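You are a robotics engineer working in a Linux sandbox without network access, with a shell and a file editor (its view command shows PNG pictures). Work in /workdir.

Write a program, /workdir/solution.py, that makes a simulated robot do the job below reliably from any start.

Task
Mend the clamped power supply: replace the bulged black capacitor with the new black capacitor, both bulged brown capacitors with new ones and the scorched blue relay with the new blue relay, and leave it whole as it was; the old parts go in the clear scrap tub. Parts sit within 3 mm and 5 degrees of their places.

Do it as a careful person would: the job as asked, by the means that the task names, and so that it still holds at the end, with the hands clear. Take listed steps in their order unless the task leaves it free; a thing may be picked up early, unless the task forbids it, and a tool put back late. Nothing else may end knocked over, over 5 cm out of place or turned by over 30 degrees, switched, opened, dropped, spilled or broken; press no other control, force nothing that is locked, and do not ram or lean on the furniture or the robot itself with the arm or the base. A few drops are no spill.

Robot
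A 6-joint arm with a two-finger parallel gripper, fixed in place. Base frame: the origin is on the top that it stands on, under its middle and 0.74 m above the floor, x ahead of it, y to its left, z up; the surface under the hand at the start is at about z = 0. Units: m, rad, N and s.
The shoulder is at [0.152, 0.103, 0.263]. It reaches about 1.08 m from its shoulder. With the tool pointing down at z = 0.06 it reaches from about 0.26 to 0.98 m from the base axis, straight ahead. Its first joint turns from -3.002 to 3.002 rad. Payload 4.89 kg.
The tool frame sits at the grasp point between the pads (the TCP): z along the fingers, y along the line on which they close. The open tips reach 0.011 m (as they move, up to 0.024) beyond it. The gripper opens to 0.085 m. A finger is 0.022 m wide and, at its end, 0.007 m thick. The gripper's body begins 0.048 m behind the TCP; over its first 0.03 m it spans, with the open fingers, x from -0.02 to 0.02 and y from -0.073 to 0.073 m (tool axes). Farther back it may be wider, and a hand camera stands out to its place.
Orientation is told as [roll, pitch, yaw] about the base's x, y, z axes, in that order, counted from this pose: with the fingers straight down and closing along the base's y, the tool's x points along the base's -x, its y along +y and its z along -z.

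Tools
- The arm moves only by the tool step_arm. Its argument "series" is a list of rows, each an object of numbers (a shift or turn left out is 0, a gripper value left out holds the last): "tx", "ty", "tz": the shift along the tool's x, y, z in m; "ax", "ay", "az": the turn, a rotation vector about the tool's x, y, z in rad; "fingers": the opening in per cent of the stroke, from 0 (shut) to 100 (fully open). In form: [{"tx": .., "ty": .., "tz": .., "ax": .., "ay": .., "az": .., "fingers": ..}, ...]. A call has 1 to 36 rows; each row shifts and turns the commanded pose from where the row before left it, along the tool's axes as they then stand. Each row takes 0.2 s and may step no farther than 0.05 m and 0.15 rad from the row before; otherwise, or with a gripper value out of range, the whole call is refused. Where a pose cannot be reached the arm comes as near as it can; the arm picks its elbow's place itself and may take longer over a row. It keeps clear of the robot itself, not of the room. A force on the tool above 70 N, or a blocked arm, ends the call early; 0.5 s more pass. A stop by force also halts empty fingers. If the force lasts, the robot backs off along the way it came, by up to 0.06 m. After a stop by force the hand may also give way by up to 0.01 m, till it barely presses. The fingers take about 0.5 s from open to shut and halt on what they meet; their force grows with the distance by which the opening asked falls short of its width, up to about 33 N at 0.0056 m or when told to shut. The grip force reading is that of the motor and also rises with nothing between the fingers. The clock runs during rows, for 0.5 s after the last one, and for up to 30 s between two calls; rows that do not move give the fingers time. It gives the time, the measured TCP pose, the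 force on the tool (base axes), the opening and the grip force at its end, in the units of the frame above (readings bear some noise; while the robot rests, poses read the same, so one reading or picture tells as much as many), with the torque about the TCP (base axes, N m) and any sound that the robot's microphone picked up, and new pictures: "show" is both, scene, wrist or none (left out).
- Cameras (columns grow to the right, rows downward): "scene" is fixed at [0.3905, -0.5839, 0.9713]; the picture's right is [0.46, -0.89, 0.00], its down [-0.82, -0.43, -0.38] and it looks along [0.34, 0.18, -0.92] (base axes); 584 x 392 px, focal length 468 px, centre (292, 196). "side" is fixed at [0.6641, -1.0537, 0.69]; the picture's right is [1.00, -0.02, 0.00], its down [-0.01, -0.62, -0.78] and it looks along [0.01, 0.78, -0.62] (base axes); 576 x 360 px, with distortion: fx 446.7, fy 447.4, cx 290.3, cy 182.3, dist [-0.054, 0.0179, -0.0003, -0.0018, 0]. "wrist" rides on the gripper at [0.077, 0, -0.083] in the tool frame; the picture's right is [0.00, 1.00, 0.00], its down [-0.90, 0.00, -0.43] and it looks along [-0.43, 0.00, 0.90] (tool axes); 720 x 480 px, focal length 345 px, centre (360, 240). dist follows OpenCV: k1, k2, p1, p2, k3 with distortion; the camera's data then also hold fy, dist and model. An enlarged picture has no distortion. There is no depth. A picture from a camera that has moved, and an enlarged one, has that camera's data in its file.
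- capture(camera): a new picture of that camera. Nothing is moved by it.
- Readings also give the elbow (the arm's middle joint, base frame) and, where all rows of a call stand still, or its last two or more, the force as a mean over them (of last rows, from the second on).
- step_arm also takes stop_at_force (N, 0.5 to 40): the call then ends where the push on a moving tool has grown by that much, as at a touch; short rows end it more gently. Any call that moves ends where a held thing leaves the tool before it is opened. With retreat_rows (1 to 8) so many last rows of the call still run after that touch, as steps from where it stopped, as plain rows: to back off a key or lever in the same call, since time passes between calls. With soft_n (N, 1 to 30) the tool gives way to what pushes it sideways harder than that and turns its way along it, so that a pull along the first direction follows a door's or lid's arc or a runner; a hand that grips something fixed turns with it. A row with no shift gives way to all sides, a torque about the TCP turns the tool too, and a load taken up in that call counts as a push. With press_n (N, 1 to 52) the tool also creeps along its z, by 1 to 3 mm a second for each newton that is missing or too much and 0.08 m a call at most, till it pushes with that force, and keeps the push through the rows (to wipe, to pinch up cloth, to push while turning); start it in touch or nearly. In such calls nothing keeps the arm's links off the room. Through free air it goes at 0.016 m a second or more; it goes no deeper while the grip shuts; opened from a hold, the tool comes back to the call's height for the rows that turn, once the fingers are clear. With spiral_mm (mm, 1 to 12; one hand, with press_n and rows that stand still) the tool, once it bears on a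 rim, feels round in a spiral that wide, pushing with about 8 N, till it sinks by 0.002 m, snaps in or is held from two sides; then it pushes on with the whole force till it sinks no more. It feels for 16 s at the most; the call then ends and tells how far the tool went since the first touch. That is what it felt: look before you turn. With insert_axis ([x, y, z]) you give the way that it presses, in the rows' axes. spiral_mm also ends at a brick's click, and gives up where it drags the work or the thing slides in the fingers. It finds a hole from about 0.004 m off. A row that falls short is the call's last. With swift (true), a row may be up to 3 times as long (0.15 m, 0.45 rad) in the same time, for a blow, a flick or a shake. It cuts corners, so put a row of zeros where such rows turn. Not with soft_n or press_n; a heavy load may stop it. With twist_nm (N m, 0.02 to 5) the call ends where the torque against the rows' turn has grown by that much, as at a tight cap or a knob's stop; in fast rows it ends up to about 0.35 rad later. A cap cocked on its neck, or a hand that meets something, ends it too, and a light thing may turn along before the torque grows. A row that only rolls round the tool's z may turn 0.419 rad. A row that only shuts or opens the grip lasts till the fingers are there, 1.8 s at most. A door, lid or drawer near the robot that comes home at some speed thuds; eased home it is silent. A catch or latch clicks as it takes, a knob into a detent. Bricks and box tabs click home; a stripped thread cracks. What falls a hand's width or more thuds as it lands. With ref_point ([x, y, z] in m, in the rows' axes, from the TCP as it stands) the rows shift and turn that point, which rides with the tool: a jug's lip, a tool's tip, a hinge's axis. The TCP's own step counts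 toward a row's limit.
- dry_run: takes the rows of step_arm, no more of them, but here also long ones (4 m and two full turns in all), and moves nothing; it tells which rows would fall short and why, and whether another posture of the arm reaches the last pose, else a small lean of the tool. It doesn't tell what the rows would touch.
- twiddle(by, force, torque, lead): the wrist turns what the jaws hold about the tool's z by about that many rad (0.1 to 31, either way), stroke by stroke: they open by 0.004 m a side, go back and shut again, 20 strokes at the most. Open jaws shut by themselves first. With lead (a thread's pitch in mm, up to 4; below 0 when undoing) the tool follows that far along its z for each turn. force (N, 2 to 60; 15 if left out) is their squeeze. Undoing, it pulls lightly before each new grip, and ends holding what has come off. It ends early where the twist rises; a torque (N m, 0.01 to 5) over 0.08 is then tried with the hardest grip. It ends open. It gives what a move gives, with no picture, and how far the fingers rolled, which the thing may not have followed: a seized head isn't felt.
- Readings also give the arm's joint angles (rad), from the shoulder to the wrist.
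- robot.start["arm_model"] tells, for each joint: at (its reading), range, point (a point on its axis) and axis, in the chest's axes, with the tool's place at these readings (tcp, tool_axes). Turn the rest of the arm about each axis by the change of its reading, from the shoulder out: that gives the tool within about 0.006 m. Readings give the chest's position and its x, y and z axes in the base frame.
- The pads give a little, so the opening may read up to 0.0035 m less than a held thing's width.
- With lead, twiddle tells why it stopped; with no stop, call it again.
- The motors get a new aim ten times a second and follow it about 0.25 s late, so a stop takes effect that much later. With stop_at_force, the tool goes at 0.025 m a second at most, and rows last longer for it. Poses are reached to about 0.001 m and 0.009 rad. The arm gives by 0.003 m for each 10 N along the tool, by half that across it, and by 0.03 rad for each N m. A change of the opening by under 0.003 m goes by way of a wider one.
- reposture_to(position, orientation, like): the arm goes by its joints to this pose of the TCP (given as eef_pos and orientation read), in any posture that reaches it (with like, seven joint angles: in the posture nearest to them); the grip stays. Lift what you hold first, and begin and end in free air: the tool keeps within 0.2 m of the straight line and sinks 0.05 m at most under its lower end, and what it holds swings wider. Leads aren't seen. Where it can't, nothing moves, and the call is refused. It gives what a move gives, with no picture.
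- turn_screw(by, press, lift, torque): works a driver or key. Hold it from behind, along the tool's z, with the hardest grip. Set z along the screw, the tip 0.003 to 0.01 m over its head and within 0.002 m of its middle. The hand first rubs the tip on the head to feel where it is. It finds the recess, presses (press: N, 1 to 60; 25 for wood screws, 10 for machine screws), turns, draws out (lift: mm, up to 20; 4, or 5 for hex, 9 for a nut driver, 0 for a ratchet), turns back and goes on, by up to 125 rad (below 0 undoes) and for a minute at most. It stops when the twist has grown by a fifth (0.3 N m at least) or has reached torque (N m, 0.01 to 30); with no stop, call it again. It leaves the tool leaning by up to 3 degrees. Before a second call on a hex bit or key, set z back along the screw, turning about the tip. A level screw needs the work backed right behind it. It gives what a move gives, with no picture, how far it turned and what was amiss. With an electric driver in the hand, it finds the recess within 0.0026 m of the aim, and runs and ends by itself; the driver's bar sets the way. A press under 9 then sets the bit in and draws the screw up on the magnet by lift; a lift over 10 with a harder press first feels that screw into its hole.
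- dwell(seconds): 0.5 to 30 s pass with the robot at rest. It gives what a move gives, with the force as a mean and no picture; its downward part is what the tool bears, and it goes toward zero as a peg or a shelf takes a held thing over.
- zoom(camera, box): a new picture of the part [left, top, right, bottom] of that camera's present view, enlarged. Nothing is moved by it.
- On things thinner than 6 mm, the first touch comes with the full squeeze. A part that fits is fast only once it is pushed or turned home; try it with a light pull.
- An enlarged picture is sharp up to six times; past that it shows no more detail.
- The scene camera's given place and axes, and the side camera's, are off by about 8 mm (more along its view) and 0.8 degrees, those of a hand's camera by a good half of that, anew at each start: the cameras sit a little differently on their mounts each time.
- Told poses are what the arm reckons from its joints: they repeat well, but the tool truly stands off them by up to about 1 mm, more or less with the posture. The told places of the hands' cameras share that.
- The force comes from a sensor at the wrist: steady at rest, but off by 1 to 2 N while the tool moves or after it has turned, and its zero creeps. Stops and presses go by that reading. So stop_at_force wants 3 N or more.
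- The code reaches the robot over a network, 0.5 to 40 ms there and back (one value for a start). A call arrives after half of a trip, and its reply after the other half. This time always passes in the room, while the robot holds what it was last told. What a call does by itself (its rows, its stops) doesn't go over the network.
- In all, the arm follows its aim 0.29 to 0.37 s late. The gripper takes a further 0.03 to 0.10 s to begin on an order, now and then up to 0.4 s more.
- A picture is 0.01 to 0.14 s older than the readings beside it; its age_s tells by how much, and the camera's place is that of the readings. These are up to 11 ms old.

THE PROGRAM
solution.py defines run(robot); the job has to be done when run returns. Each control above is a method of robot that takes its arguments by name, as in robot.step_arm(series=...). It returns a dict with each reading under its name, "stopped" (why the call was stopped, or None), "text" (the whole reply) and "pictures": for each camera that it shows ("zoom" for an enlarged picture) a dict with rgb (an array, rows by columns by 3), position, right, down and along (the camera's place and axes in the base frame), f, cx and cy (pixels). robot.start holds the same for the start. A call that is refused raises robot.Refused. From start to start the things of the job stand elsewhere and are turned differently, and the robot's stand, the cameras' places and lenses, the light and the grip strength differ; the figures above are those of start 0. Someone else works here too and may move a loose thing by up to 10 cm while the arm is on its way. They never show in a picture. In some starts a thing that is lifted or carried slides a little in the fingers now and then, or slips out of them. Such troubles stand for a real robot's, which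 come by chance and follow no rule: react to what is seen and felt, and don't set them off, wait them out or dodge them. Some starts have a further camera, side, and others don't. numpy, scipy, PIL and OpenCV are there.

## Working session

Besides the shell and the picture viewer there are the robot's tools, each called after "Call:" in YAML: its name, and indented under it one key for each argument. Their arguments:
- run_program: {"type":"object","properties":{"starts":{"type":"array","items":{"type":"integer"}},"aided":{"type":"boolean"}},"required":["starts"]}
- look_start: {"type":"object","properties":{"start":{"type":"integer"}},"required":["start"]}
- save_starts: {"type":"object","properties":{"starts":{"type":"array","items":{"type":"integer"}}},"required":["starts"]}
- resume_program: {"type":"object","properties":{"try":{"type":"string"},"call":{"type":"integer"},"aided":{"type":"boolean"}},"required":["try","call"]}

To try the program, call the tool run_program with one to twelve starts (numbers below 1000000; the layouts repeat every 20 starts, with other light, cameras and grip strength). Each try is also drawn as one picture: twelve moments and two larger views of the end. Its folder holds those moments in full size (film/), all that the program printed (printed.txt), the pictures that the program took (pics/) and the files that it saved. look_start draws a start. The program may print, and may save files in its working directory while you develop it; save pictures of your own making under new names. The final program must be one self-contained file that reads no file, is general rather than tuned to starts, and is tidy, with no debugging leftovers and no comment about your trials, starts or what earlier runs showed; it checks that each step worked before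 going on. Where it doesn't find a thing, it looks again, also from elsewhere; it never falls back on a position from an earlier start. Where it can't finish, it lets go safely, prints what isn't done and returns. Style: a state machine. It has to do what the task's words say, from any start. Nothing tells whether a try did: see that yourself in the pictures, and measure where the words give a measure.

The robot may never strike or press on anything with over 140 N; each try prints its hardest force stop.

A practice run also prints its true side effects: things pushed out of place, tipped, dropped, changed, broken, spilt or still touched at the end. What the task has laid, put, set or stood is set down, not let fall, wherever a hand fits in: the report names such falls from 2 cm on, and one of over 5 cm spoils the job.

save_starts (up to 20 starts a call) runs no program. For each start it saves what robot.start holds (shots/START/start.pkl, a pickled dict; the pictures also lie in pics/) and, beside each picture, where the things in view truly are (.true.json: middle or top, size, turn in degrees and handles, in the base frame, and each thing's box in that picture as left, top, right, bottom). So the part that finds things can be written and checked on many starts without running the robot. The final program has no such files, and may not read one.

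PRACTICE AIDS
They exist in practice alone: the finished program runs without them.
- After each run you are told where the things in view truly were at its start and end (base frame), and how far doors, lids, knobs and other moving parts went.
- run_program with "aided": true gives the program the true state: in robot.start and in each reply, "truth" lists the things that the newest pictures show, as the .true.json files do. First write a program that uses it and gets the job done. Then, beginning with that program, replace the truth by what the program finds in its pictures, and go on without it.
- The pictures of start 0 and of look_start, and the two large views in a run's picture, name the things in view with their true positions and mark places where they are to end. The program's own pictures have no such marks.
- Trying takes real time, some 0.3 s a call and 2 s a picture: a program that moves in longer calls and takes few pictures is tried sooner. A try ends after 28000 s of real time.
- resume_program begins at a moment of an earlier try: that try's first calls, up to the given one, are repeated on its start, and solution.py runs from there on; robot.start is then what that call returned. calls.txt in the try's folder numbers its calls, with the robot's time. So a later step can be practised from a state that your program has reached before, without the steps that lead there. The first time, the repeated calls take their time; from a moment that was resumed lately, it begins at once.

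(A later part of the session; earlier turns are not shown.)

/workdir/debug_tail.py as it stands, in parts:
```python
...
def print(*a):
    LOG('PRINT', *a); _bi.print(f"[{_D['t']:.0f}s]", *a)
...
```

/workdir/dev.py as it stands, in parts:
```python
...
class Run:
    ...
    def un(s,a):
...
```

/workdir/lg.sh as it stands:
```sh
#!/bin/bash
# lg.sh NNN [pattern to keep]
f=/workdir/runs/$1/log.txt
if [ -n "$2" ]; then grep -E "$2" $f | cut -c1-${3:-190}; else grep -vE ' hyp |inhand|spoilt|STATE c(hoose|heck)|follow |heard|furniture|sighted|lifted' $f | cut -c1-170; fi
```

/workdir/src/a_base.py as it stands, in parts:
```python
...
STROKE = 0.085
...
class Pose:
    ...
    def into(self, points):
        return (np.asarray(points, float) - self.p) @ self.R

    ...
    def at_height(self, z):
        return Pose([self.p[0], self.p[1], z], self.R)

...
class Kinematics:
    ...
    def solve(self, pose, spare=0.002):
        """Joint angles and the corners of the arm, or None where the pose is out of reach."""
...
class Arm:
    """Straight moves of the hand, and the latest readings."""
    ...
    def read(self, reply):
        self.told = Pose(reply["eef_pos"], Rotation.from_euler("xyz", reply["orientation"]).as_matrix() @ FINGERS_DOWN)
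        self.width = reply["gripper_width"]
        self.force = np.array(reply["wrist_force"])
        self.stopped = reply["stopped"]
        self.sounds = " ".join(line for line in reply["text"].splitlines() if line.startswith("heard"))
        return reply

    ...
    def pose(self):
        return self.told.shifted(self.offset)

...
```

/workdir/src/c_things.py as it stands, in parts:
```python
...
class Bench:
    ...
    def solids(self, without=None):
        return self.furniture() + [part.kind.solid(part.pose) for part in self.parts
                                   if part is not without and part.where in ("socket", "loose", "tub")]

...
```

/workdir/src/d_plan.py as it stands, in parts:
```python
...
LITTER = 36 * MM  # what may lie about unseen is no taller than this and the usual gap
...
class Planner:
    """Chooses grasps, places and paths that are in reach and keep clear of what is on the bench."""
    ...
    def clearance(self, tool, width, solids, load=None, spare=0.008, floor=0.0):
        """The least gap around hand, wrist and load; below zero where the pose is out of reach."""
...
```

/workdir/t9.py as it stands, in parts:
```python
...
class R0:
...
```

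Call:
run_program:
  starts: [15,1,2,4,5,6,8,9,11,12,13,17]
  aided: true

```text
start 15: the program ran to its end; ended at 433 s after 266 calls; force stops 0; side effects: none; picture: runs/014_start15/film.png
truly, at the start (base frame, m): new black capacitor middle [0.492, -0.217, 0.015], turned 55.0 degrees; new brown capacitor middle [0.598, -0.467, 0.018], turned 143.0 degrees; new brown capacitor middle [0.832, -0.589, 0.018], turned 32.0 degrees; new blue relay middle [0.663, -0.49, 0.015], turned -57.0 degrees; bulged black capacitor middle [0.56, -0.274, 0.045], turned -45.0 degrees; bulged brown capacitor middle [0.628, -0.35, 0.042], turned -45.0 degrees; bulged brown capacitor middle [0.651, -0.374, 0.042], turned -45.0 degrees; scorched blue relay middle [0.592, -0.32, 0.04], turned -45.0 degrees; tub top [0.884, -0.381, 0.004], turned -45.0 degrees
truly, at the end (base frame, m): new black capacitor middle [0.56, -0.274, 0.045], turned -45.0 degrees; new brown capacitor middle [0.628, -0.351, 0.042], turned -45.0 degrees; new brown capacitor middle [0.651, -0.374, 0.042], turned -45.0 degrees; new blue relay middle [0.663, -0.49, 0.015], turned -57.0 degrees; bulged black capacitor middle [0.89, -0.392, 0.025], turned -52.0 degrees; bulged brown capacitor middle [0.904, -0.354, 0.022], turned -135.0 degrees; bulged brown capacitor middle [0.861, -0.363, 0.022], turned -45.0 degrees; scorched blue relay middle [0.515, -0.427, 0.015], turned -45.0 degrees; tub top [0.884, -0.382, 0.004], turned -45.0 degrees; new parts block middle [0.782, -0.484, 0.007], turned -45.0 degrees; black knob middle [0.472, -0.09, 0.022], turned -45.0 degrees; clear scrap tub middle [0.884, -0.382, 0.023], turned -45.0 degrees; black knob middle [0.435, -0.053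, 0.022], turned -45.0 degrees; black heat sink middle [0.535, -0.026, 0.026], turned -45.0 degrees; small parts block middle [0.435, -0.053, 0.01], turned -45.0 degrees; white spacer middle [0.33, -0.075, 0.02], turned -45.0 degrees
[308s] scrap: no place in the tub can be reached
[309s] scrap: no place in the tub can be reached
[310s] scrap: no place in the tub can be reached
[331s] scrap: no place in the tub can be reached
[332s] scrap: no place in the tub can be reached
[333s] scrap: no place in the tub can be reached
[354s] scrap: no place in the tub can be reached
[355s] scrap: no place in the tub can be reached
[356s] scrap: no place in the tub can be reached
[376s] scrap: no place in the tub can be reached
[377s] scrap: no place in the tub can be reached
[378s] scrap: no place in the tub can be reached
[399s] scrap: no place in the tub can be reached
[400s] scrap: no place in the tub can be reached
[401s] scrap: no place in the tub can be reached
[421s] scrap: no place in the tub can be reached
[422s] scrap: no place in the tub can be reached
[433s] Not done: the old blue relay of RL1 is not in the tub; RL1 has no new blue relay.
robot s 433.0 calls 266 pics 65 cpu 37 real 543

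start 1: the program ran to its end; ended at 295 s after 180 calls; force stops 0; side effects: none; picture: runs/014_start1/film.png
truly, at the start (base frame, m): new black capacitor middle [0.593, -0.508, 0.021], turned -147.0 degrees; new brown capacitor middle [0.789, -0.404, 0.018], turned -40.0 degrees; new brown capacitor middle [0.755, -0.564, 0.018], turned -44.0 degrees; new blue relay middle [0.613, -0.437, 0.015], turned -54.0 degrees; bulged black capacitor middle [0.525, -0.239, 0.045], turned -45.0 degrees; bulged brown capacitor middle [0.593, -0.315, 0.042], turned -45.0 degrees; bulged brown capacitor middle [0.616, -0.338, 0.042], turned -45.0 degrees; scorched blue relay middle [0.557, -0.285, 0.04], turned -45.0 degrees; tub top [0.849, -0.346, 0.004], turned -45.0 degrees; black heat sink middle [0.5, 0.009, 0.026], turned -45.0 degrees; black knob middle [0.436, -0.054, 0.022], turned -45.0 degrees; orange blade fuse middle [0.459, -0.013, 0.017], turned -45.0 degrees; wing nut middle [0.404, -0.086, 0.023], turned -45.0 degrees; leaflet middle [0.89, -0.11, 0.133], turned -48.0 degrees; white spacer middle [0.377, -0.123, 0.02], turned -45.0 degrees; blue filter capacitor middle [0.463, 0.046, 0.026], turned -45.0 degrees
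truly, at the end (base frame, m): new black capacitor middle [0.525, -0.239, 0.045], turned -45.0 degrees; new brown capacitor middle [0.616, -0.339, 0.042], turned -45.0 degrees; new brown capacitor middle [0.593, -0.315, 0.042], turned -45.0 degrees; new blue relay middle [0.557, -0.285, 0.04], turned -45.0 degrees; bulged black capacitor middle [0.885, -0.369, 0.025], turned -45.0 degrees; bulged brown capacitor middle [0.859, -0.343, 0.022], turned -45.0 degrees; bulged brown capacitor middle [0.846, -0.382, 0.022], turned -134.0 degrees; scorched blue relay middle [0.834, -0.319, 0.019], turned -45.0 degrees; tub top [0.849, -0.346, 0.004], turned -45.0 degrees; new parts block middle [0.746, -0.449, 0.007], turned -45.0 degrees; white spacer middle [0.377, -0.123, 0.02], turned -45.0 degrees; wing nut middle [0.404, -0.086, 0.023], turned -45.0 degrees; white spacer middle [0.35, -0.095, 0.02], turned -45.0 degrees; black knob middle [0.436, -0.054, 0.022], turned -45.0 degrees; clear scrap tub middle [0.849, -0.346, 0.023], turned -45.0 degrees; brass thumb nut middle [0.368, -0.049, 0.021], turned -45.0 degrees
[295s] The power supply is mended.
robot s 294.9 calls 180 pics 54 cpu 23 real 393

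start 2: the program ran to its end; ended at 279 s after 165 calls; force stops 0; side effects: none; picture: runs/014_start2/film.png
truly, at the start (base frame, m): new black capacitor middle [0.474, -0.306, 0.021], turned 154.0 degrees; new brown capacitor middle [0.743, -0.546, 0.018], turned -148.0 degrees; new brown capacitor middle [0.664, -0.482, 0.018], turned -152.0 degrees; new blue relay middle [0.587, -0.478, 0.015], turned 7.0 degrees; bulged black capacitor middle [0.489, -0.203, 0.045], turned -45.0 degrees; bulged brown capacitor middle [0.557, -0.28, 0.042], turned -45.0 degrees; bulged brown capacitor middle [0.581, -0.303, 0.042], turned -45.0 degrees; scorched blue relay middle [0.521, -0.249, 0.04], turned -45.0 degrees; tub top [0.813, -0.311, 0.004], turned -45.0 degrees; black heat sink middle [0.465, 0.045, 0.026], turned -45.0 degrees; orange blade fuse middle [0.424, 0.022, 0.017], turned -45.0 degrees; black knob middle [0.401, -0.019, 0.022], turned -45.0 degrees; blue filter capacitor middle [0.428, 0.081, 0.026], turned -45.0 degrees; leaflet middle [0.78, -0.023, 0.133], turned -48.0 degrees; wing nut middle [0.369, -0.051, 0.023], turned -45.0 degrees; black knob middle [0.364, 0.018, 0.022], turned -45.0 degrees
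truly, at the end (base frame, m): new black capacitor middle [0.489, -0.203, 0.045], turned -45.0 degrees; new brown capacitor middle [0.581, -0.303, 0.042], turned -45.0 degrees; new brown capacitor middle [0.557, -0.28, 0.042], turned -45.0 degrees; new blue relay middle [0.521, -0.249, 0.04], turned -45.0 degrees; bulged black capacitor middle [0.85, -0.336, 0.025], turned -45.0 degrees; bulged brown capacitor middle [0.825, -0.31, 0.022], turned -45.0 degrees; bulged brown capacitor middle [0.812, -0.348, 0.022], turned -135.0 degrees; scorched blue relay middle [0.799, -0.284, 0.019], turned -45.0 degrees; tub top [0.813, -0.311, 0.004], turned -45.0 degrees; new parts block middle [0.711, -0.413, 0.007], turned -45.0 degrees; white spacer middle [0.342, -0.087, 0.02], turned -45.0 degrees; wing nut middle [0.369, -0.051, 0.023], turned -45.0 degrees; black knob middle [0.401, -0.019, 0.022], turned -45.0 degrees; clear scrap tub middle [0.813, -0.311, 0.023], turned -45.0 degrees; brass thumb nut middle [0.332, -0.014, 0.021], turned -45.0 degrees; orange blade fuse middle [0.424, 0.022, 0.017], turned -45.0 degrees
[279s] The power supply is mended.
robot s 279.1 calls 165 pics 51 cpu 16 real 368

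start 4: the program ran to its end; ended at 279 s after 166 calls; force stops 0; side effects: none; picture: runs/014_start4/film.png
truly, at the start (base frame, m): new black capacitor middle [0.581, -0.333, 0.021], turned -82.0 degrees; new brown capacitor middle [0.881, -0.368, 0.018], turned 50.0 degrees; new brown capacitor middle [0.723, -0.472, 0.018], turned -149.0 degrees; new blue relay middle [0.601, -0.446, 0.015], turned -154.0 degrees; bulged black capacitor middle [0.454, -0.168, 0.045], turned -45.0 degrees; bulged brown capacitor middle [0.522, -0.244, 0.042], turned -45.0 degrees; bulged brown capacitor middle [0.545, -0.268, 0.042], turned -45.0 degrees; scorched blue relay middle [0.486, -0.214, 0.04], turned -45.0 degrees; tub top [0.778, -0.275, 0.004], turned -45.0 degrees; white spacer middle [0.307, -0.052, 0.02], turned -45.0 degrees
truly, at the end (base frame, m): new black capacitor middle [0.454, -0.168, 0.045], turned -45.0 degrees; new brown capacitor middle [0.545, -0.268, 0.042], turned -45.0 degrees; new brown capacitor middle [0.522, -0.244, 0.042], turned -45.0 degrees; new blue relay middle [0.486, -0.214, 0.04], turned -45.0 degrees; bulged black capacitor middle [0.81, -0.304, 0.025], turned -45.0 degrees; bulged brown capacitor middle [0.789, -0.274, 0.022], turned -46.0 degrees; bulged brown capacitor middle [0.767, -0.311, 0.022], turned -135.0 degrees; scorched blue relay middle [0.767, -0.244, 0.019], turned -45.0 degrees; tub top [0.778, -0.276, 0.004], turned -45.0 degrees; new parts block middle [0.675, -0.378, 0.007], turned -45.0 degrees; wing nut middle [0.334, -0.015, 0.023], turned -45.0 degrees; black knob middle [0.366, 0.016, 0.022], turned -45.0 degrees; clear scrap tub middle [0.778, -0.276, 0.023], turned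 -45.0 degrees; black heat sink middle [0.429, 0.08, 0.026], turned -45.0 degrees; small parts block middle [0.329, 0.053, 0.01], turned -45.0 degrees; blue filter capacitor middle [0.392, 0.117, 0.026], turned -45.0 degrees
[279s] The power supply is mended.
robot s 279.1 calls 166 pics 51 cpu 17 real 377

start 5: the program ran to its end; ended at 287 s after 167 calls; force stops 0; side effects: none; picture: runs/014_start5/film.png
truly, at the start (base frame, m): new black capacitor middle [0.393, -0.196, 0.021], turned -99.0 degrees; new brown capacitor middle [0.451, -0.286, 0.018], turned 140.0 degrees; new brown capacitor middle [0.52, -0.317, 0.018], turned -28.0 degrees; new blue relay middle [0.577, -0.397, 0.015], turned 134.0 degrees; bulged black capacitor middle [0.419, -0.133, 0.045], turned -45.0 degrees; bulged brown capacitor middle [0.487, -0.209, 0.042], turned -45.0 degrees; bulged brown capacitor middle [0.51, -0.232, 0.042], turned -45.0 degrees; scorched blue relay middle [0.45, -0.179, 0.04], turned -45.0 degrees; tub top [0.743, -0.24, 0.004], turned -45.0 degrees; new parts block middle [0.64, -0.343, 0.007], turned -45.0 degrees
truly, at the end (base frame, m): new black capacitor middle [0.419, -0.133, 0.045], turned -45.0 degrees; new brown capacitor middle [0.487, -0.209, 0.042], turned -45.0 degrees; new brown capacitor middle [0.51, -0.232, 0.042], turned -45.0 degrees; new blue relay middle [0.45, -0.179, 0.04], turned -45.0 degrees; bulged black capacitor middle [0.779, -0.264, 0.025], turned -44.0 degrees; bulged brown capacitor middle [0.754, -0.238, 0.022], turned -45.0 degrees; bulged brown capacitor middle [0.741, -0.276, 0.022], turned -135.0 degrees; scorched blue relay middle [0.732, -0.209, 0.019], turned -45.0 degrees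; tub top [0.743, -0.24, 0.004], turned -45.0 degrees; new parts block middle [0.64, -0.343, 0.007], turned -45.0 degrees; white spacer middle [0.271, -0.017, 0.02], turned -45.0 degrees; black knob middle [0.33, 0.052, 0.022], turned -45.0 degrees; clear scrap tub middle [0.743, -0.24, 0.023], turned -45.0 degrees; black knob middle [0.293, 0.089, 0.022], turned -45.0 degrees; black heat sink middle [0.394, 0.115, 0.026], turned -45.0 degrees; small parts block middle [0.293, 0.089, 0.01], turned -45.0 degrees
[287s] The power supply is mended.
robot s 287.2 calls 167 pics 51 cpu 18 real 382

start 6: the program ran to its end; ended at 399 s after 206 calls; force stops 0; side effects: none; picture: runs/014_start6/film.png
truly, at the start (base frame, m): new black capacitor middle [0.683, -0.142, 0.021], turned -155.0 degrees; new brown capacitor middle [0.554, -0.378, 0.018], turned 82.0 degrees; new brown capacitor middle [0.747, -0.462, 0.011], turned 60.0 degrees; new blue relay middle [0.604, -0.502, 0.015], turned -31.0 degrees; bulged black capacitor middle [0.454, -0.168, 0.045], turned -45.0 degrees; bulged brown capacitor middle [0.522, -0.245, 0.042], turned -45.0 degrees; bulged brown capacitor middle [0.545, -0.268, 0.042], turned -45.0 degrees; scorched blue relay middle [0.486, -0.214, 0.04], turned -45.0 degrees; tub top [0.778, -0.276, 0.004], turned -45.0 degrees; black heat sink middle [0.429, 0.08, 0.026], turned -45.0 degrees; blue filter capacitor middle [0.392, 0.117, 0.026], turned -45.0 degrees; blue filter capacitor middle [0.356, 0.153, 0.026], turned -45.0 degrees; orange blade fuse middle [0.388, 0.057, 0.017], turned -45.0 degrees; red tone card middle [0.333, 0.112, 0.025], turned -45.0 degrees; black knob middle [0.366, 0.016, 0.022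], turned -45.0 degrees; black knob middle [0.329, 0.053, 0.022], turned -45.0 degrees
truly, at the end (base frame, m): new black capacitor middle [0.454, -0.168, 0.045], turned -45.0 degrees; new brown capacitor middle [0.522, -0.245, 0.042], turned -45.0 degrees; new brown capacitor middle [0.545, -0.268, 0.042], turned -45.0 degrees; new blue relay middle [0.486, -0.214, 0.04], turned -45.0 degrees; bulged black capacitor middle [0.815, -0.3, 0.025], turned -46.0 degrees; bulged brown capacitor middle [0.789, -0.273, 0.022], turned -45.0 degrees; bulged brown capacitor middle [0.776, -0.312, 0.022], turned -135.0 degrees; scorched blue relay middle [0.768, -0.245, 0.019], turned -45.0 degrees; tub top [0.778, -0.276, 0.004], turned -45.0 degrees; new parts block middle [0.682, -0.37, 0.007], turned -38.0 degrees; white spacer middle [0.307, -0.052, 0.02], turned -45.0 degrees; wing nut middle [0.334, -0.016, 0.023], turned -45.0 degrees; white spacer middle [0.279, -0.024, 0.02], turned -45.0 degrees; black knob middle [0.366, 0.016, 0.022], turned -45.0 degrees; clear scrap tub middle [0.778, -0.276, 0.023], turned -45.0 degrees; brass thumb nut middle [0.297, 0.021, 0.021], turned -45.0 degrees
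[400s] The power supply is mended.
robot s 399.5 calls 206 pics 61 cpu 57 real 528

start 8: the program ran to its end; ended at 93 s after 45 calls; force stops 0; side effects: none; picture: runs/014_start8/film.png
truly, at the start (base frame, m): new black capacitor middle [0.446, -0.259, 0.021], turned -21.0 degrees; new brown capacitor middle [0.904, -0.564, 0.018], turned 114.0 degrees; new brown capacitor middle [0.765, -0.288, 0.018], turned 77.0 degrees; new blue relay middle [0.557, -0.553, 0.015], turned 102.0 degrees; bulged black capacitor middle [0.56, -0.274, 0.045], turned -45.0 degrees; bulged brown capacitor middle [0.628, -0.35, 0.042], turned -45.0 degrees; bulged brown capacitor middle [0.651, -0.374, 0.042], turned -45.0 degrees; scorched blue relay middle [0.592, -0.32, 0.04], turned -45.0 degrees; tub top [0.884, -0.381, 0.004], turned -45.0 degrees; white spacer middle [0.413, -0.158, 0.02], turned -45.0 degrees; white spacer middle [0.385, -0.13, 0.02], turned -45.0 degrees; wing nut middle [0.44, -0.121, 0.023], turned -45.0 degrees; brass thumb nut middle [0.403, -0.085, 0.021], turned -45.0 degrees; white spacer middle [0.357, -0.103, 0.02], turned -45.0 degrees; black knob middle [0.472, -0.09, 0.022], turned -45.0 degrees; black knob middle [0.435, -0.053, 0.022], turned -45.0 degrees
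truly, at the end (base frame, m): new black capacitor middle [0.446, -0.259, 0.021], turned -21.0 degrees; new brown capacitor middle [0.904, -0.564, 0.018], turned 114.0 degrees; new brown capacitor middle [0.765, -0.288, 0.018], turned 77.0 degrees; new blue relay middle [0.557, -0.553, 0.015], turned 102.0 degrees; bulged black capacitor middle [0.56, -0.274, 0.045], turned -45.0 degrees; bulged brown capacitor middle [0.628, -0.35, 0.042], turned -45.0 degrees; bulged brown capacitor middle [0.651, -0.374, 0.042], turned -45.0 degrees; scorched blue relay middle [0.592, -0.32, 0.04], turned -45.0 degrees; tub top [0.884, -0.381, 0.004], turned -45.0 degrees; clear scrap tub middle [0.884, -0.381, 0.023], turned -45.0 degrees; new parts block middle [0.782, -0.484, 0.007], turned -45.0 degrees; leaflet middle [0.874, -0.088, 0.133], turned -43.0 degrees
[91s] survey: no free path for the hand
[93s] survey: no free path for the hand
[93s] survey: no free path for the hand
[93s] survey: no free path for the hand
[93s] survey: no free path for the hand
[93s] survey: no free path for the hand
[93s] survey: no free path for the hand
[93s] survey: no free path for the hand
[93s] survey: no free path for the hand
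[93s] survey: no free path for the hand
[93s] survey: no free path for the hand
[93s] survey: no free path for the hand
[93s] survey: no free path for the hand
[93s] survey: no free path for the hand
[93s] survey: no free path for the hand
[93s] survey: no free path for the hand
[93s] survey: no free path for the hand
[93s] finish: no free path for the hand
[93s] Not done: the old black capacitor of C1 is not in the tub; C1 has no new black capacitor; the old brown capacitor of C7 is not in the tub; C7 has no new brown capacitor; the old brown capacitor of C8 is not in the tub; C8 has no new brown capacitor; the old blue relay of RL1 is not in the tub; RL1 has no new blue relay.
robot s 93.0 calls 45 pics 21 cpu 14 real 117

start 9: the program ran to its end; ended at 294 s after 166 calls; force stops 0; side effects: none; picture: runs/014_start9/film.png
truly, at the start (base frame, m): new black capacitor middle [0.685, -0.537, 0.021], turned -158.0 degrees; new brown capacitor middle [0.52, -0.364, 0.018], turned 109.0 degrees; new brown capacitor middle [0.871, -0.486, 0.018], turned 6.0 degrees; new blue relay middle [0.797, -0.48, 0.015], turned 122.0 degrees; bulged black capacitor middle [0.489, -0.203, 0.045], turned -45.0 degrees; bulged brown capacitor middle [0.557, -0.28, 0.042], turned -45.0 degrees; bulged brown capacitor middle [0.581, -0.303, 0.042], turned -45.0 degrees; scorched blue relay middle [0.521, -0.249, 0.04], turned -45.0 degrees; tub top [0.813, -0.311, 0.004], turned -45.0 degrees; white spacer middle [0.342, -0.087, 0.02], turned -45.0 degrees; wing nut middle [0.369, -0.051, 0.023], turned -45.0 degrees; black knob middle [0.401, -0.019, 0.022], turned -45.0 degrees; white spacer middle [0.314, -0.06, 0.02], turned -45.0 degrees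; brass thumb nut middle [0.332, -0.014, 0.021], turned -45.0 degrees; orange blade fuse middle [0.424, 0.022, 0.017], turned -45.0 degrees; black heat sink middle [0.465, 0.045, 0.026], turned -45.0 degrees
truly, at the end (base frame, m): new black capacitor middle [0.489, -0.203, 0.045], turned -45.0 degrees; new brown capacitor middle [0.557, -0.28, 0.042], turned -45.0 degrees; new brown capacitor middle [0.581, -0.303, 0.042], turned -45.0 degrees; new blue relay middle [0.521, -0.249, 0.04], turned -45.0 degrees; bulged black capacitor middle [0.849, -0.335, 0.025], turned -45.0 degrees; bulged brown capacitor middle [0.825, -0.309, 0.022], turned -45.0 degrees; bulged brown capacitor middle [0.811, -0.347, 0.022], turned -135.0 degrees; scorched blue relay middle [0.803, -0.279, 0.019], turned -45.0 degrees; tub top [0.813, -0.311, 0.004], turned -45.0 degrees; new parts block middle [0.711, -0.413, 0.007], turned -45.0 degrees; wing nut middle [0.369, -0.051, 0.023], turned -45.0 degrees; black knob middle [0.401, -0.019, 0.022], turned -45.0 degrees; clear scrap tub middle [0.813, -0.311, 0.023], turned -45.0 degrees; brass thumb nut middle [0.332, -0.014, 0.021], turned -45.0 degrees; orange blade fuse middle [0.424, 0.022, 0.017], turned -45.0 degrees; black knob middle [0.364, 0.018, 0.022], turned -45.0 degrees
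[294s] The power supply is mended.
robot s 293.7 calls 166 pics 51 cpu 16 real 380

start 11: the program ran to its end; ended at 397 s after 217 calls; force stops 0; side effects: none; picture: runs/014_start11/film.png
truly, at the start (base frame, m): new black capacitor middle [0.795, -0.559, 0.021], turned -94.0 degrees; new brown capacitor middle [0.628, -0.536, 0.018], turned 66.0 degrees; new brown capacitor middle [0.641, -0.486, 0.018], turned -17.0 degrees; new blue relay middle [0.898, -0.453, 0.015], turned -36.0 degrees; bulged black capacitor middle [0.525, -0.239, 0.045], turned -45.0 degrees; bulged brown capacitor middle [0.593, -0.315, 0.042], turned -45.0 degrees; bulged brown capacitor middle [0.616, -0.339, 0.042], turned -45.0 degrees; scorched blue relay middle [0.556, -0.285, 0.04], turned -45.0 degrees; tub top [0.849, -0.346, 0.004], turned -45.0 degrees; white spacer middle [0.377, -0.123, 0.02], turned -45.0 degrees; wing nut middle [0.404, -0.086, 0.023], turned -45.0 degrees; black knob middle [0.436, -0.054, 0.022], turned -45.0 degrees; new parts block middle [0.746, -0.449, 0.007], turned -45.0 degrees; orange blade fuse middle [0.459, -0.013, 0.017], turned -45.0 degrees; brass thumb nut middle [0.368, -0.049, 0.021], turned -45.0 degrees; black heat sink middle [0.5, 0.009, 0.026], turned -45.0 degrees
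truly, at the end (base frame, m): new black capacitor middle [0.525, -0.239, 0.045], turned -45.0 degrees; new brown capacitor middle [0.616, -0.339, 0.042], turned -45.0 degrees; new brown capacitor middle [0.593, -0.316, 0.042], turned -45.0 degrees; new blue relay middle [0.556, -0.285, 0.04], turned -45.0 degrees; bulged black capacitor middle [0.881, -0.374, 0.025], turned -45.0 degrees; bulged brown capacitor middle [0.863, -0.34, 0.022], turned -45.0 degrees; bulged brown capacitor middle [0.847, -0.383, 0.022], turned -135.0 degrees; scorched blue relay middle [0.835, -0.32, 0.019], turned -45.0 degrees; tub top [0.849, -0.347, 0.004], turned -45.0 degrees; new parts block middle [0.746, -0.449, 0.007], turned -45.0 degrees; white spacer middle [0.377, -0.123, 0.02], turned -45.0 degrees; wing nut middle [0.404, -0.086, 0.023], turned -45.0 degrees; black knob middle [0.436, -0.054, 0.022], turned -45.0 degrees; clear scrap tub middle [0.849, -0.347, 0.023], turned -45.0 degrees; brass thumb nut middle [0.368, -0.049, 0.021], turned -45.0 degrees; orange blade fuse middle [0.459, -0.013, 0.017], turned -45.0 degrees
[200s] take: the new brown capacitor is not seen where it was
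[396s] The power supply is mended.
robot s 396.5 calls 217 pics 68 cpu 49 real 528

start 12: the program ran to its end; ended at 383 s after 217 calls; force stops 0; side effects: none; picture: runs/014_start12/film.png
truly, at the start (base frame, m): new black capacitor middle [0.706, -0.555, 0.021], turned 35.0 degrees; new brown capacitor middle [0.554, -0.507, 0.018], turned 22.0 degrees; new brown capacitor middle [0.642, -0.468, 0.018], turned -92.0 degrees; new blue relay middle [0.758, -0.354, 0.015], turned 178.0 degrees; bulged black capacitor middle [0.56, -0.274, 0.045], turned -45.0 degrees; bulged brown capacitor middle [0.628, -0.351, 0.042], turned -45.0 degrees; bulged brown capacitor middle [0.651, -0.374, 0.042], turned -45.0 degrees; scorched blue relay middle [0.592, -0.32, 0.04], turned -45.0 degrees; tub top [0.884, -0.382, 0.004], turned -45.0 degrees
truly, at the end (base frame, m): new black capacitor middle [0.56, -0.274, 0.045], turned -45.0 degrees; new brown capacitor middle [0.651, -0.374, 0.042], turned -45.0 degrees; new brown capacitor middle [0.628, -0.351, 0.042], turned -45.0 degrees; new blue relay middle [0.592, -0.32, 0.04], turned -45.0 degrees; bulged black capacitor middle [0.891, -0.385, 0.025], turned -45.0 degrees; bulged brown capacitor middle [0.874, -0.418, 0.022], turned -135.0 degrees; bulged brown capacitor middle [0.869, -0.354, 0.022], turned -45.0 degrees; scorched blue relay middle [0.848, -0.384, 0.019], turned 45.0 degrees; tub top [0.884, -0.382, 0.004], turned -45.0 degrees; new parts block middle [0.781, -0.484, 0.007], turned -45.0 degrees; white spacer middle [0.413, -0.158, 0.02], turned -45.0 degrees; wing nut middle [0.44, -0.122, 0.023], turned -45.0 degrees; white spacer middle [0.385, -0.13,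 0.02], turned -45.0 degrees; black knob middle [0.472, -0.09, 0.022], turned -45.0 degrees; clear scrap tub middle [0.884, -0.382, 0.023], turned -45.0 degrees; brass thumb nut middle [0.403, -0.085, 0.021], turned -45.0 degrees
[292s] insert: the new blue relay slipped out
[383s] The power supply is mended.
robot s 383.0 calls 217 pics 71 cpu 24 real 504

start 13: the program ran to its end; ended at 348 s after 196 calls; force stops 0; side effects: none; picture: runs/014_start13/film.png
truly, at the start (base frame, m): new black capacitor middle [1.085, 0.248, 0.021], turned -97.0 degrees; new brown capacitor middle [0.758, 0.09, 0.018], turned 59.0 degrees; new brown capacitor middle [1.004, 0.216, 0.018], turned -73.0 degrees; new blue relay middle [0.66, 0.386, 0.015], turned -177.0 degrees; bulged black capacitor middle [0.59, 0.202, 0.045], turned 0.0 degrees; bulged brown capacitor middle [0.692, 0.196, 0.042], turned 0.0 degrees; bulged brown capacitor middle [0.725, 0.196, 0.042], turned 0.0 degrees; scorched blue relay middle [0.645, 0.192, 0.04], turned 0.0 degrees; tub top [0.895, 0.355, 0.004], turned 0.0 degrees
truly, at the end (base frame, m): new black capacitor middle [0.59, 0.202, 0.045], turned 0.0 degrees; new brown capacitor middle [0.692, 0.196, 0.042], turned 0.0 degrees; new brown capacitor middle [0.725, 0.196, 0.042], turned 0.0 degrees; new blue relay middle [0.645, 0.192, 0.04], turned 0.0 degrees; bulged black capacitor middle [0.907, 0.352, 0.025], turned -1.0 degrees; bulged brown capacitor middle [0.89, 0.389, 0.022], turned 90.0 degrees; bulged brown capacitor middle [0.859, 0.364, 0.022], turned 0.0 degrees; scorched blue relay middle [0.865, 0.329, 0.019], turned 90.0 degrees; tub top [0.895, 0.355, 0.004], turned 0.0 degrees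; new parts block middle [0.895, 0.21, 0.007], turned 0.0 degrees; wing nut middle [0.397, 0.225, 0.023], turned 0.0 degrees; black knob middle [0.397, 0.27, 0.022], turned 0.0 degrees; clear scrap tub middle [0.895, 0.355, 0.023], turned 0.0 degrees; orange blade fuse middle [0.384, 0.315, 0.017], turned 0.0 degrees; black heat sink middle [0.397, 0.36, 0.026], turned 0.0 degrees; small parts block middle [0.345, 0.27, 0.01], turned 0.0 degrees
[348s] The power supply is mended.
robot s 347.6 calls 196 pics 57 cpu 23 real 460

start 17: the program ran to its end; ended at 322 s after 183 calls; force stops 0; side effects: none; picture: runs/014_start17/film.png
truly, at the start (base frame, m): new black capacitor middle [0.713, -0.208, 0.021], turned -148.0 degrees; new brown capacitor middle [0.939, -0.472, 0.018], turned 62.0 degrees; new brown capacitor middle [0.528, -0.422, 0.018], turned 118.0 degrees; new blue relay middle [0.596, -0.424, 0.015], turned 36.0 degrees; bulged black capacitor middle [0.489, -0.203, 0.045], turned -45.0 degrees; bulged brown capacitor middle [0.557, -0.28, 0.042], turned -45.0 degrees; bulged brown capacitor middle [0.581, -0.303, 0.042], turned -45.0 degrees; scorched blue relay middle [0.521, -0.249, 0.04], turned -45.0 degrees; tub top [0.813, -0.311, 0.004], turned -45.0 degrees; black heat sink middle [0.465, 0.045, 0.026], turned -45.0 degrees; blue filter capacitor middle [0.428, 0.081, 0.026], turned -45.0 degrees; blue filter capacitor middle [0.391, 0.118, 0.026], turned -45.0 degrees; leaflet middle [0.849, -0.065, 0.133], turned -47.0 degrees; red tone card middle [0.368, 0.077, 0.025], turned -45.0 degrees; black knob middle [0.401, -0.019, 0.022], turned -45.0 degrees; black knob middle [0.364, 0.018, 0.022], turned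 -45.0 degrees
truly, at the end (base frame, m): new black capacitor middle [0.489, -0.203, 0.045], turned -45.0 degrees; new brown capacitor middle [0.581, -0.303, 0.042], turned -45.0 degrees; new brown capacitor middle [0.557, -0.28, 0.042], turned -45.0 degrees; new blue relay middle [0.521, -0.249, 0.04], turned -45.0 degrees; bulged black capacitor middle [0.849, -0.334, 0.025], turned -45.0 degrees; bulged brown capacitor middle [0.824, -0.309, 0.022], turned -45.0 degrees; bulged brown capacitor middle [0.811, -0.346, 0.022], turned -135.0 degrees; scorched blue relay middle [0.799, -0.283, 0.019], turned -45.0 degrees; tub top [0.813, -0.311, 0.004], turned -45.0 degrees; new parts block middle [0.711, -0.413, 0.007], turned -45.0 degrees; black knob middle [0.401, -0.019, 0.022], turned -45.0 degrees; clear scrap tub middle [0.813, -0.311, 0.023], turned -45.0 degrees; white spacer middle [0.287, -0.032, 0.02], turned -45.0 degrees; black knob middle [0.364, 0.018, 0.022], turned -45.0 degrees; black heat sink middle [0.465, 0.045, 0.026], turned -45.0 degrees; small parts block middle [0.364, 0.018, 0.01], turned -45.0 degrees
[322s] The power supply is mended.
robot s 322.1 calls 183 pics 54 cpu 21 real 414
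```

```bash
cd /workdir; ./lg.sh 014_start8 | head -14 | cut -c1-200; ./lg.sh 014_start15 'found|furniture|set down|tub ' | head -20; cat > t23.py <<'E'
from t9 import *
R=Run('014_start8'); B=R.un(R.d['bench']); arm=Arm(R0(R.d['start'])); P=Planner(arm,B)
for i in range(40,45):
    arm.read(R.calls[i][2]); print(i,R.calls[i][0],np.round(B.station.into(arm.pose.p)*1e3),np.round(arm.pose.R[:,2]@B.station.R,2),[round(P.clearance(arm.pose.at_height(max(h,arm.pose.p[2])),STROKE,B.solids(),None,0.001,LITTER)*1e3,1) for h in (0,.09,.11,.135,.17,.23,.32)], np.round(arm.kinematics.solve(arm.pose,1e-5)[0],2))
print(np.round(B.station.into(B.card.p)*1e3), arm.kinematics.range)
print([(p.name,p.where,p.pose and np.round(B.station.into(p.middle)*1e3)) for p in B.parts if not p.old])
E
python t23.py
```

```text
[0s c0 p0] STATE locate None
[1s c2 p1] STATE calibrate None
[32s c18 p9] calib [ 0.51  1.28 -3.38] [-2.68 -5.87  5.54] 0.3621755809675021 [4, 4, 4, 6, 5, 6, 6]
[32s c18 p9] STATE survey None
[58s c31 p15] places [[-148.0, -56.0], [140.0, -192.0], [394.0, 42.0], [96.0, 146.0]]
[66s c35 p17] found new black capacitor loose [-146.4  -59.    23.6] ax[0.0, -0.001, 1.0] yaw23.2 TRUE new  d[ 0.6  0.4 -1.6] dyaw-0.5 tilt0
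[75s c39 p19] found new blue relay loose [ 139.5 -189.4   17. ] ax[-0.0, 0.0, 1.0] yaw147.1 TRUE new  d[ 1.   0.5 -1.6] dyaw0.4 tilt0
[91s c44 p21] found new brown capacitor loose [393.9  46.6  21. ] ax[-0.0, 0.0, 1.0] yaw158.5 TRUE new  d[ 0.9  0.2 -1.2] dyaw-0.3 tilt0
[91s c44 p21] PRINT survey: no free path for the hand
[91s c44 p21] STATE recover None
[93s c45 p21] STATE survey None
[93s c45 p21] PRINT survey: no free path for the hand
[93s c45 p21] STATE recover None
[93s c45 p21] STATE survey None
[48s c30 p15] furniture (250, 163) [250. 163.   0.] 0 0.66
[48s c30 p15] furniture (250, 18) [250.  17.  -0.] 0 0.98
[48s c30 p15] furniture (100, 300) [ 82. 259.   0.] 6 0.96
[69s c38 p19] found new black capacitor loose [-146.4    1.9   14.4] ax[-0.986, -0.166, 0.018] yaw-175.0 TRUE new  d[-0.5  0.1 -0.6] dyaw85.2 tilt90
[77s c42 p21] found new blue relay loose [170. -70.  17.] ax[0.0, 0.0, 1.0] yaw-12.8 TRUE new  d[-0.3  0.7 -0.4] dyaw-0.6 tilt0
[84s c46 p23] found new brown capacitor loose [359.7 -20.5  21. ] ax[-0.0, 0.0, 1.0] yaw77.3 TRUE new  d[0.2 1.1 0.1] dyaw0.5 tilt0
[90s c50 p25] found new brown capacitor loose [107.3 -99.3  21. ] ax[-0.0, -0.0, 1.0] yaw-172.5 TRUE new  d[-0.3  1.2  0. ] dyaw-0.3 tilt0
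[105s c56 p26] tub 0.71 0.2
[111s c58 p26] set down [ 0.1   0.02 -0.71] [ 0.  -0.3  1.2] True
[114s c61 p27] tub 0.69 0.3
[146s c74 p30] set down [-0.12 -0.03  0.68] [-0.3 -0.3  0.4] True
[170s c88 p33] set down [ 0.27  0.03 -0.14] [ 0.8 -0.5  0.3] True
[189s c98 p35] tub 0.63 1.3
[195s c100 p35] set down [ 0.61 -0.45 -0.36] [0.2 0.1 0.7] True
[198s c103 p36] tub 0.55 1.2
[223s c116 p39] set down [0.08 0.05 0.52] [ 0.4 -0.1  0.3] True
[238s c126 p41] tub 0.77 1.3
[244s c128 p41] set down [ 0.22 -0.12 -0.03] [-0.1  0.1  0.5] True
[247s c131 p42] tub 0.7 0.9
[271s c146 p46] set down [ 0.29 -0.44  0.29] [ 0.2  0.2 -0.2] TrueTraceback (most recent call last):
  File "/workdir/t23.py", line 4, in <module>
    arm.read(R.calls[i][2]); print(i,R.calls[i][0],np.round(B.station.into(arm.pose.p)*1e3),np.round(arm.pose.R[:,2]@B.station.R,2),[round(P.clearance(arm.pose.at_height(max(h,arm.pose.p[2])),STROKE,B.solids(),None,0.001,LITTER)*1e3,1) for h in (0,.09,.11,.135,.17,.23,.32)], np.round(arm.kinematics.solve(arm.pose,1e-5)[0],2))
    ~~~~~~~~^^^^^^^^^^^^^^^
  File "/workdir/src/a_base.py", line 180, in read
    self.told = Pose(reply["eef_pos"], Rotation.from_euler("xyz", reply["orientation"]).as_matrix() @ FINGERS_DOWN)
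                     ~~~~~^^^^^^^^^^^
KeyError: 'eef_pos'
```

```bash
cd /workdir && sed -i 's/for i in range(40,45):/for i in [j for j in range(37,45) if R.calls[j][0]=="step_arm"]:/' t23.py && python t23.py; for r in runs/01[234]_*; do echo -n "$(basename $r) "; grep -h calib\  $r/log.txt | grep -v STATE | cut -d']' -f4- ; done
```

```text
37 step_arm [ 114. -274.   93.] [ 0.26  0.45 -0.85] [np.float64(42.1), np.float64(42.1), np.float64(60.1), np.float64(85.1), np.float64(120.1), np.float64(180.1), np.float64(270.1)] [-1.32  0.77  1.55  2.31  1.02  1.55]
39 step_arm [365. -43.  97.] [ 0.34  0.19 -0.92] [np.float64(46.2), np.float64(46.2), np.float64(60.7), np.float64(85.7), np.float64(120.7), np.float64(180.7), -1000.0] [-0.87  1.27  0.58  2.18  1.35  2.57]
41 step_arm [211.  24. 143.] [ 0.04 -0.22 -0.97] [np.float64(93.8), np.float64(93.8), np.float64(93.8), np.float64(93.8), np.float64(121.9), np.float64(181.9), np.float64(271.9)] [-0.67  0.98  0.92  1.91  1.8  -1.65]
012_start10  0.2927731081319993 [6, 4, 4, 4, 6, 6, 6]
012_start14  0.4084865426846734 [4, 4, 4, 6, 5, 6, 6]
012_start3  0.21720170141190048 [4, 5, 4, 6, 5, 6, 6]
012_start7  0.1670761762801213 [4, 5, 4, 6, 5, 6, 6]
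013_start14  0.2677906895437905 [4, 4, 4, 6, 5, 6, 6]
013_start15  0.29111368252279946 [4, 4, 4, 6, 5, 6, 6]
013_start18  0.3292897260132881 [4, 4, 4, 6, 5, 5, 6]
013_start7  0.13856323303164586 [4, 5, 4, 6, 5, 6, 6]
014_start1  0.2619940728699975 [4, 5, 4, 6, 5, 5, 6]
014_start11  0.15427131957692522 [4, 5, 4, 6, 6, 6, 6]
014_start12  0.2804182212858893 [3, 3, 3, 2, 3, 6, 6]
014_start13  0.19212810531731428 [4, 1, 4, 4, 6, 6, 5]
014_start15  0.24821808687099145 [4, 4, 4, 6, 6, 6, 6]
014_start17  0.2212946722909396 [4, 4, 4, 6, 4, 6, 6]
014_start2  0.33997174141632475 [4, 3, 4, 5, 5, 5, 6]
014_start4  0.21172827377136408 [5, 4, 4, 6, 5, 6, 6]
014_start5  0.18418721160439636 [4, 6, 4, 6, 4, 5, 6]
014_start6  0.15434773156006776 [4, 6, 4, 6, 5, 6, 6]
014_start8  0.3621755809675021 [4, 4, 4, 6, 5, 6, 6]
014_start9  0.28083690129815253 [4, 4, 4, 6, 5, 5, 6]Traceback (most recent call last):
  File "/workdir/t23.py", line 4, in <module>
    arm.read(R.calls[i][2]); print(i,R.calls[i][0],np.round(B.station.into(arm.pose.p)*1e3),np.round(arm.pose.R[:,2]@B.station.R,2),[round(P.clearance(arm.pose.at_height(max(h,arm.pose.p[2])),STROKE,B.solids(),None,0.001,LITTER)*1e3,1) for h in (0,.09,.11,.135,.17,.23,.32)], np.round(arm.kinematics.solve(arm.pose,1e-5)[0],2))
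                                                                                                                                                                                                                                                                                             ~~~~~~~~~~~~~~~~~~~~~~~~~~~~~~~~~~~^^^
TypeError: 'NoneType' object is not subscriptable
```

```bash
cd /workdir && cat > t23.py <<'E'
from t9 import *
R=Run('014_start8'); B=R.un(R.d['bench']); arm=Arm(R0(R.d['start'])); P=Planner(arm,B)
for i in range(39,45):
    n,k,o=R.calls[i]
    if n=='step_arm':
        arm.read(o); print(i,len(k['series']),np.round(B.station.into(arm.pose.p)*1e3),np.round(arm.pose.R[:,2]@B.station.R,2),[l for l in o['text'].split('\n') if 'joint' in l or 'short' in l],o['stopped'])
        print(arm.kinematics.solve(arm.pose,-1))
print(arm.kinematics.range, arm.kinematics.upper+arm.kinematics.fore)
E
python t23.py
```

```text
39 13 [365. -43.  97.] [ 0.34  0.19 -0.92] ['joint angles: [-0.867, 1.265, 0.0, 0.576, 2.18, 1.347, 2.573]', "joints allow a turn about the tool's z of: [0.349, -5.585]"] None
(array([-0.8664,  1.2657,  0.577 ,  2.1801,  1.3478,  2.5744]), array([[ 0.3225, -0.3089,  0.3904],
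       [ 0.567 , -0.5966,  0.2852],
       [ 0.6689, -0.51  ,  0.2852],
       [ 0.7301, -0.5819,  0.3183]]))
41 36 [211.  24. 143.] [ 0.04 -0.22 -0.97] ['joint angles: [-0.668, 0.977, 0.0, 0.918, 1.913, 1.798, -1.655]', "joints allow a turn about the tool's z of: [4.712, -1.396]"] None
(array([-0.6687,  0.9775,  0.9162,  1.9104,  1.7972, -1.6544]), array([[ 0.3365, -0.2184,  0.5004],
       [ 0.6281, -0.4489,  0.3761],
       [ 0.7111, -0.344 ,  0.3761],
       [ 0.7896, -0.406 ,  0.3778]]))
42 14 [352. 108.  97.] [ 0.39 -0.   -0.92] ['joint angles: [-0.642, 1.333, 0.0, 0.449, 2.178, 1.628, -3.018]', "joints allow a turn about the tool's z of: [5.934, 0.0]"] None
None
44 1 [353. 108. 112.] [ 0.39 -0.   -0.92] ['joint angles: [-0.641, 1.318, 0.0, 0.443, 2.157, 1.628, -3.018]', "joints allow a turn about the tool's z of: [5.934, 0.0]"] None
None
[[-2.9671  2.9671]
 [-1.6581  1.9548]
 [ 0.0349  2.8623]
 [-1.1519  4.7648]
 [-2.9671  2.9671]
 [-3.0543  3.0543]] 0.8169715708434966
```

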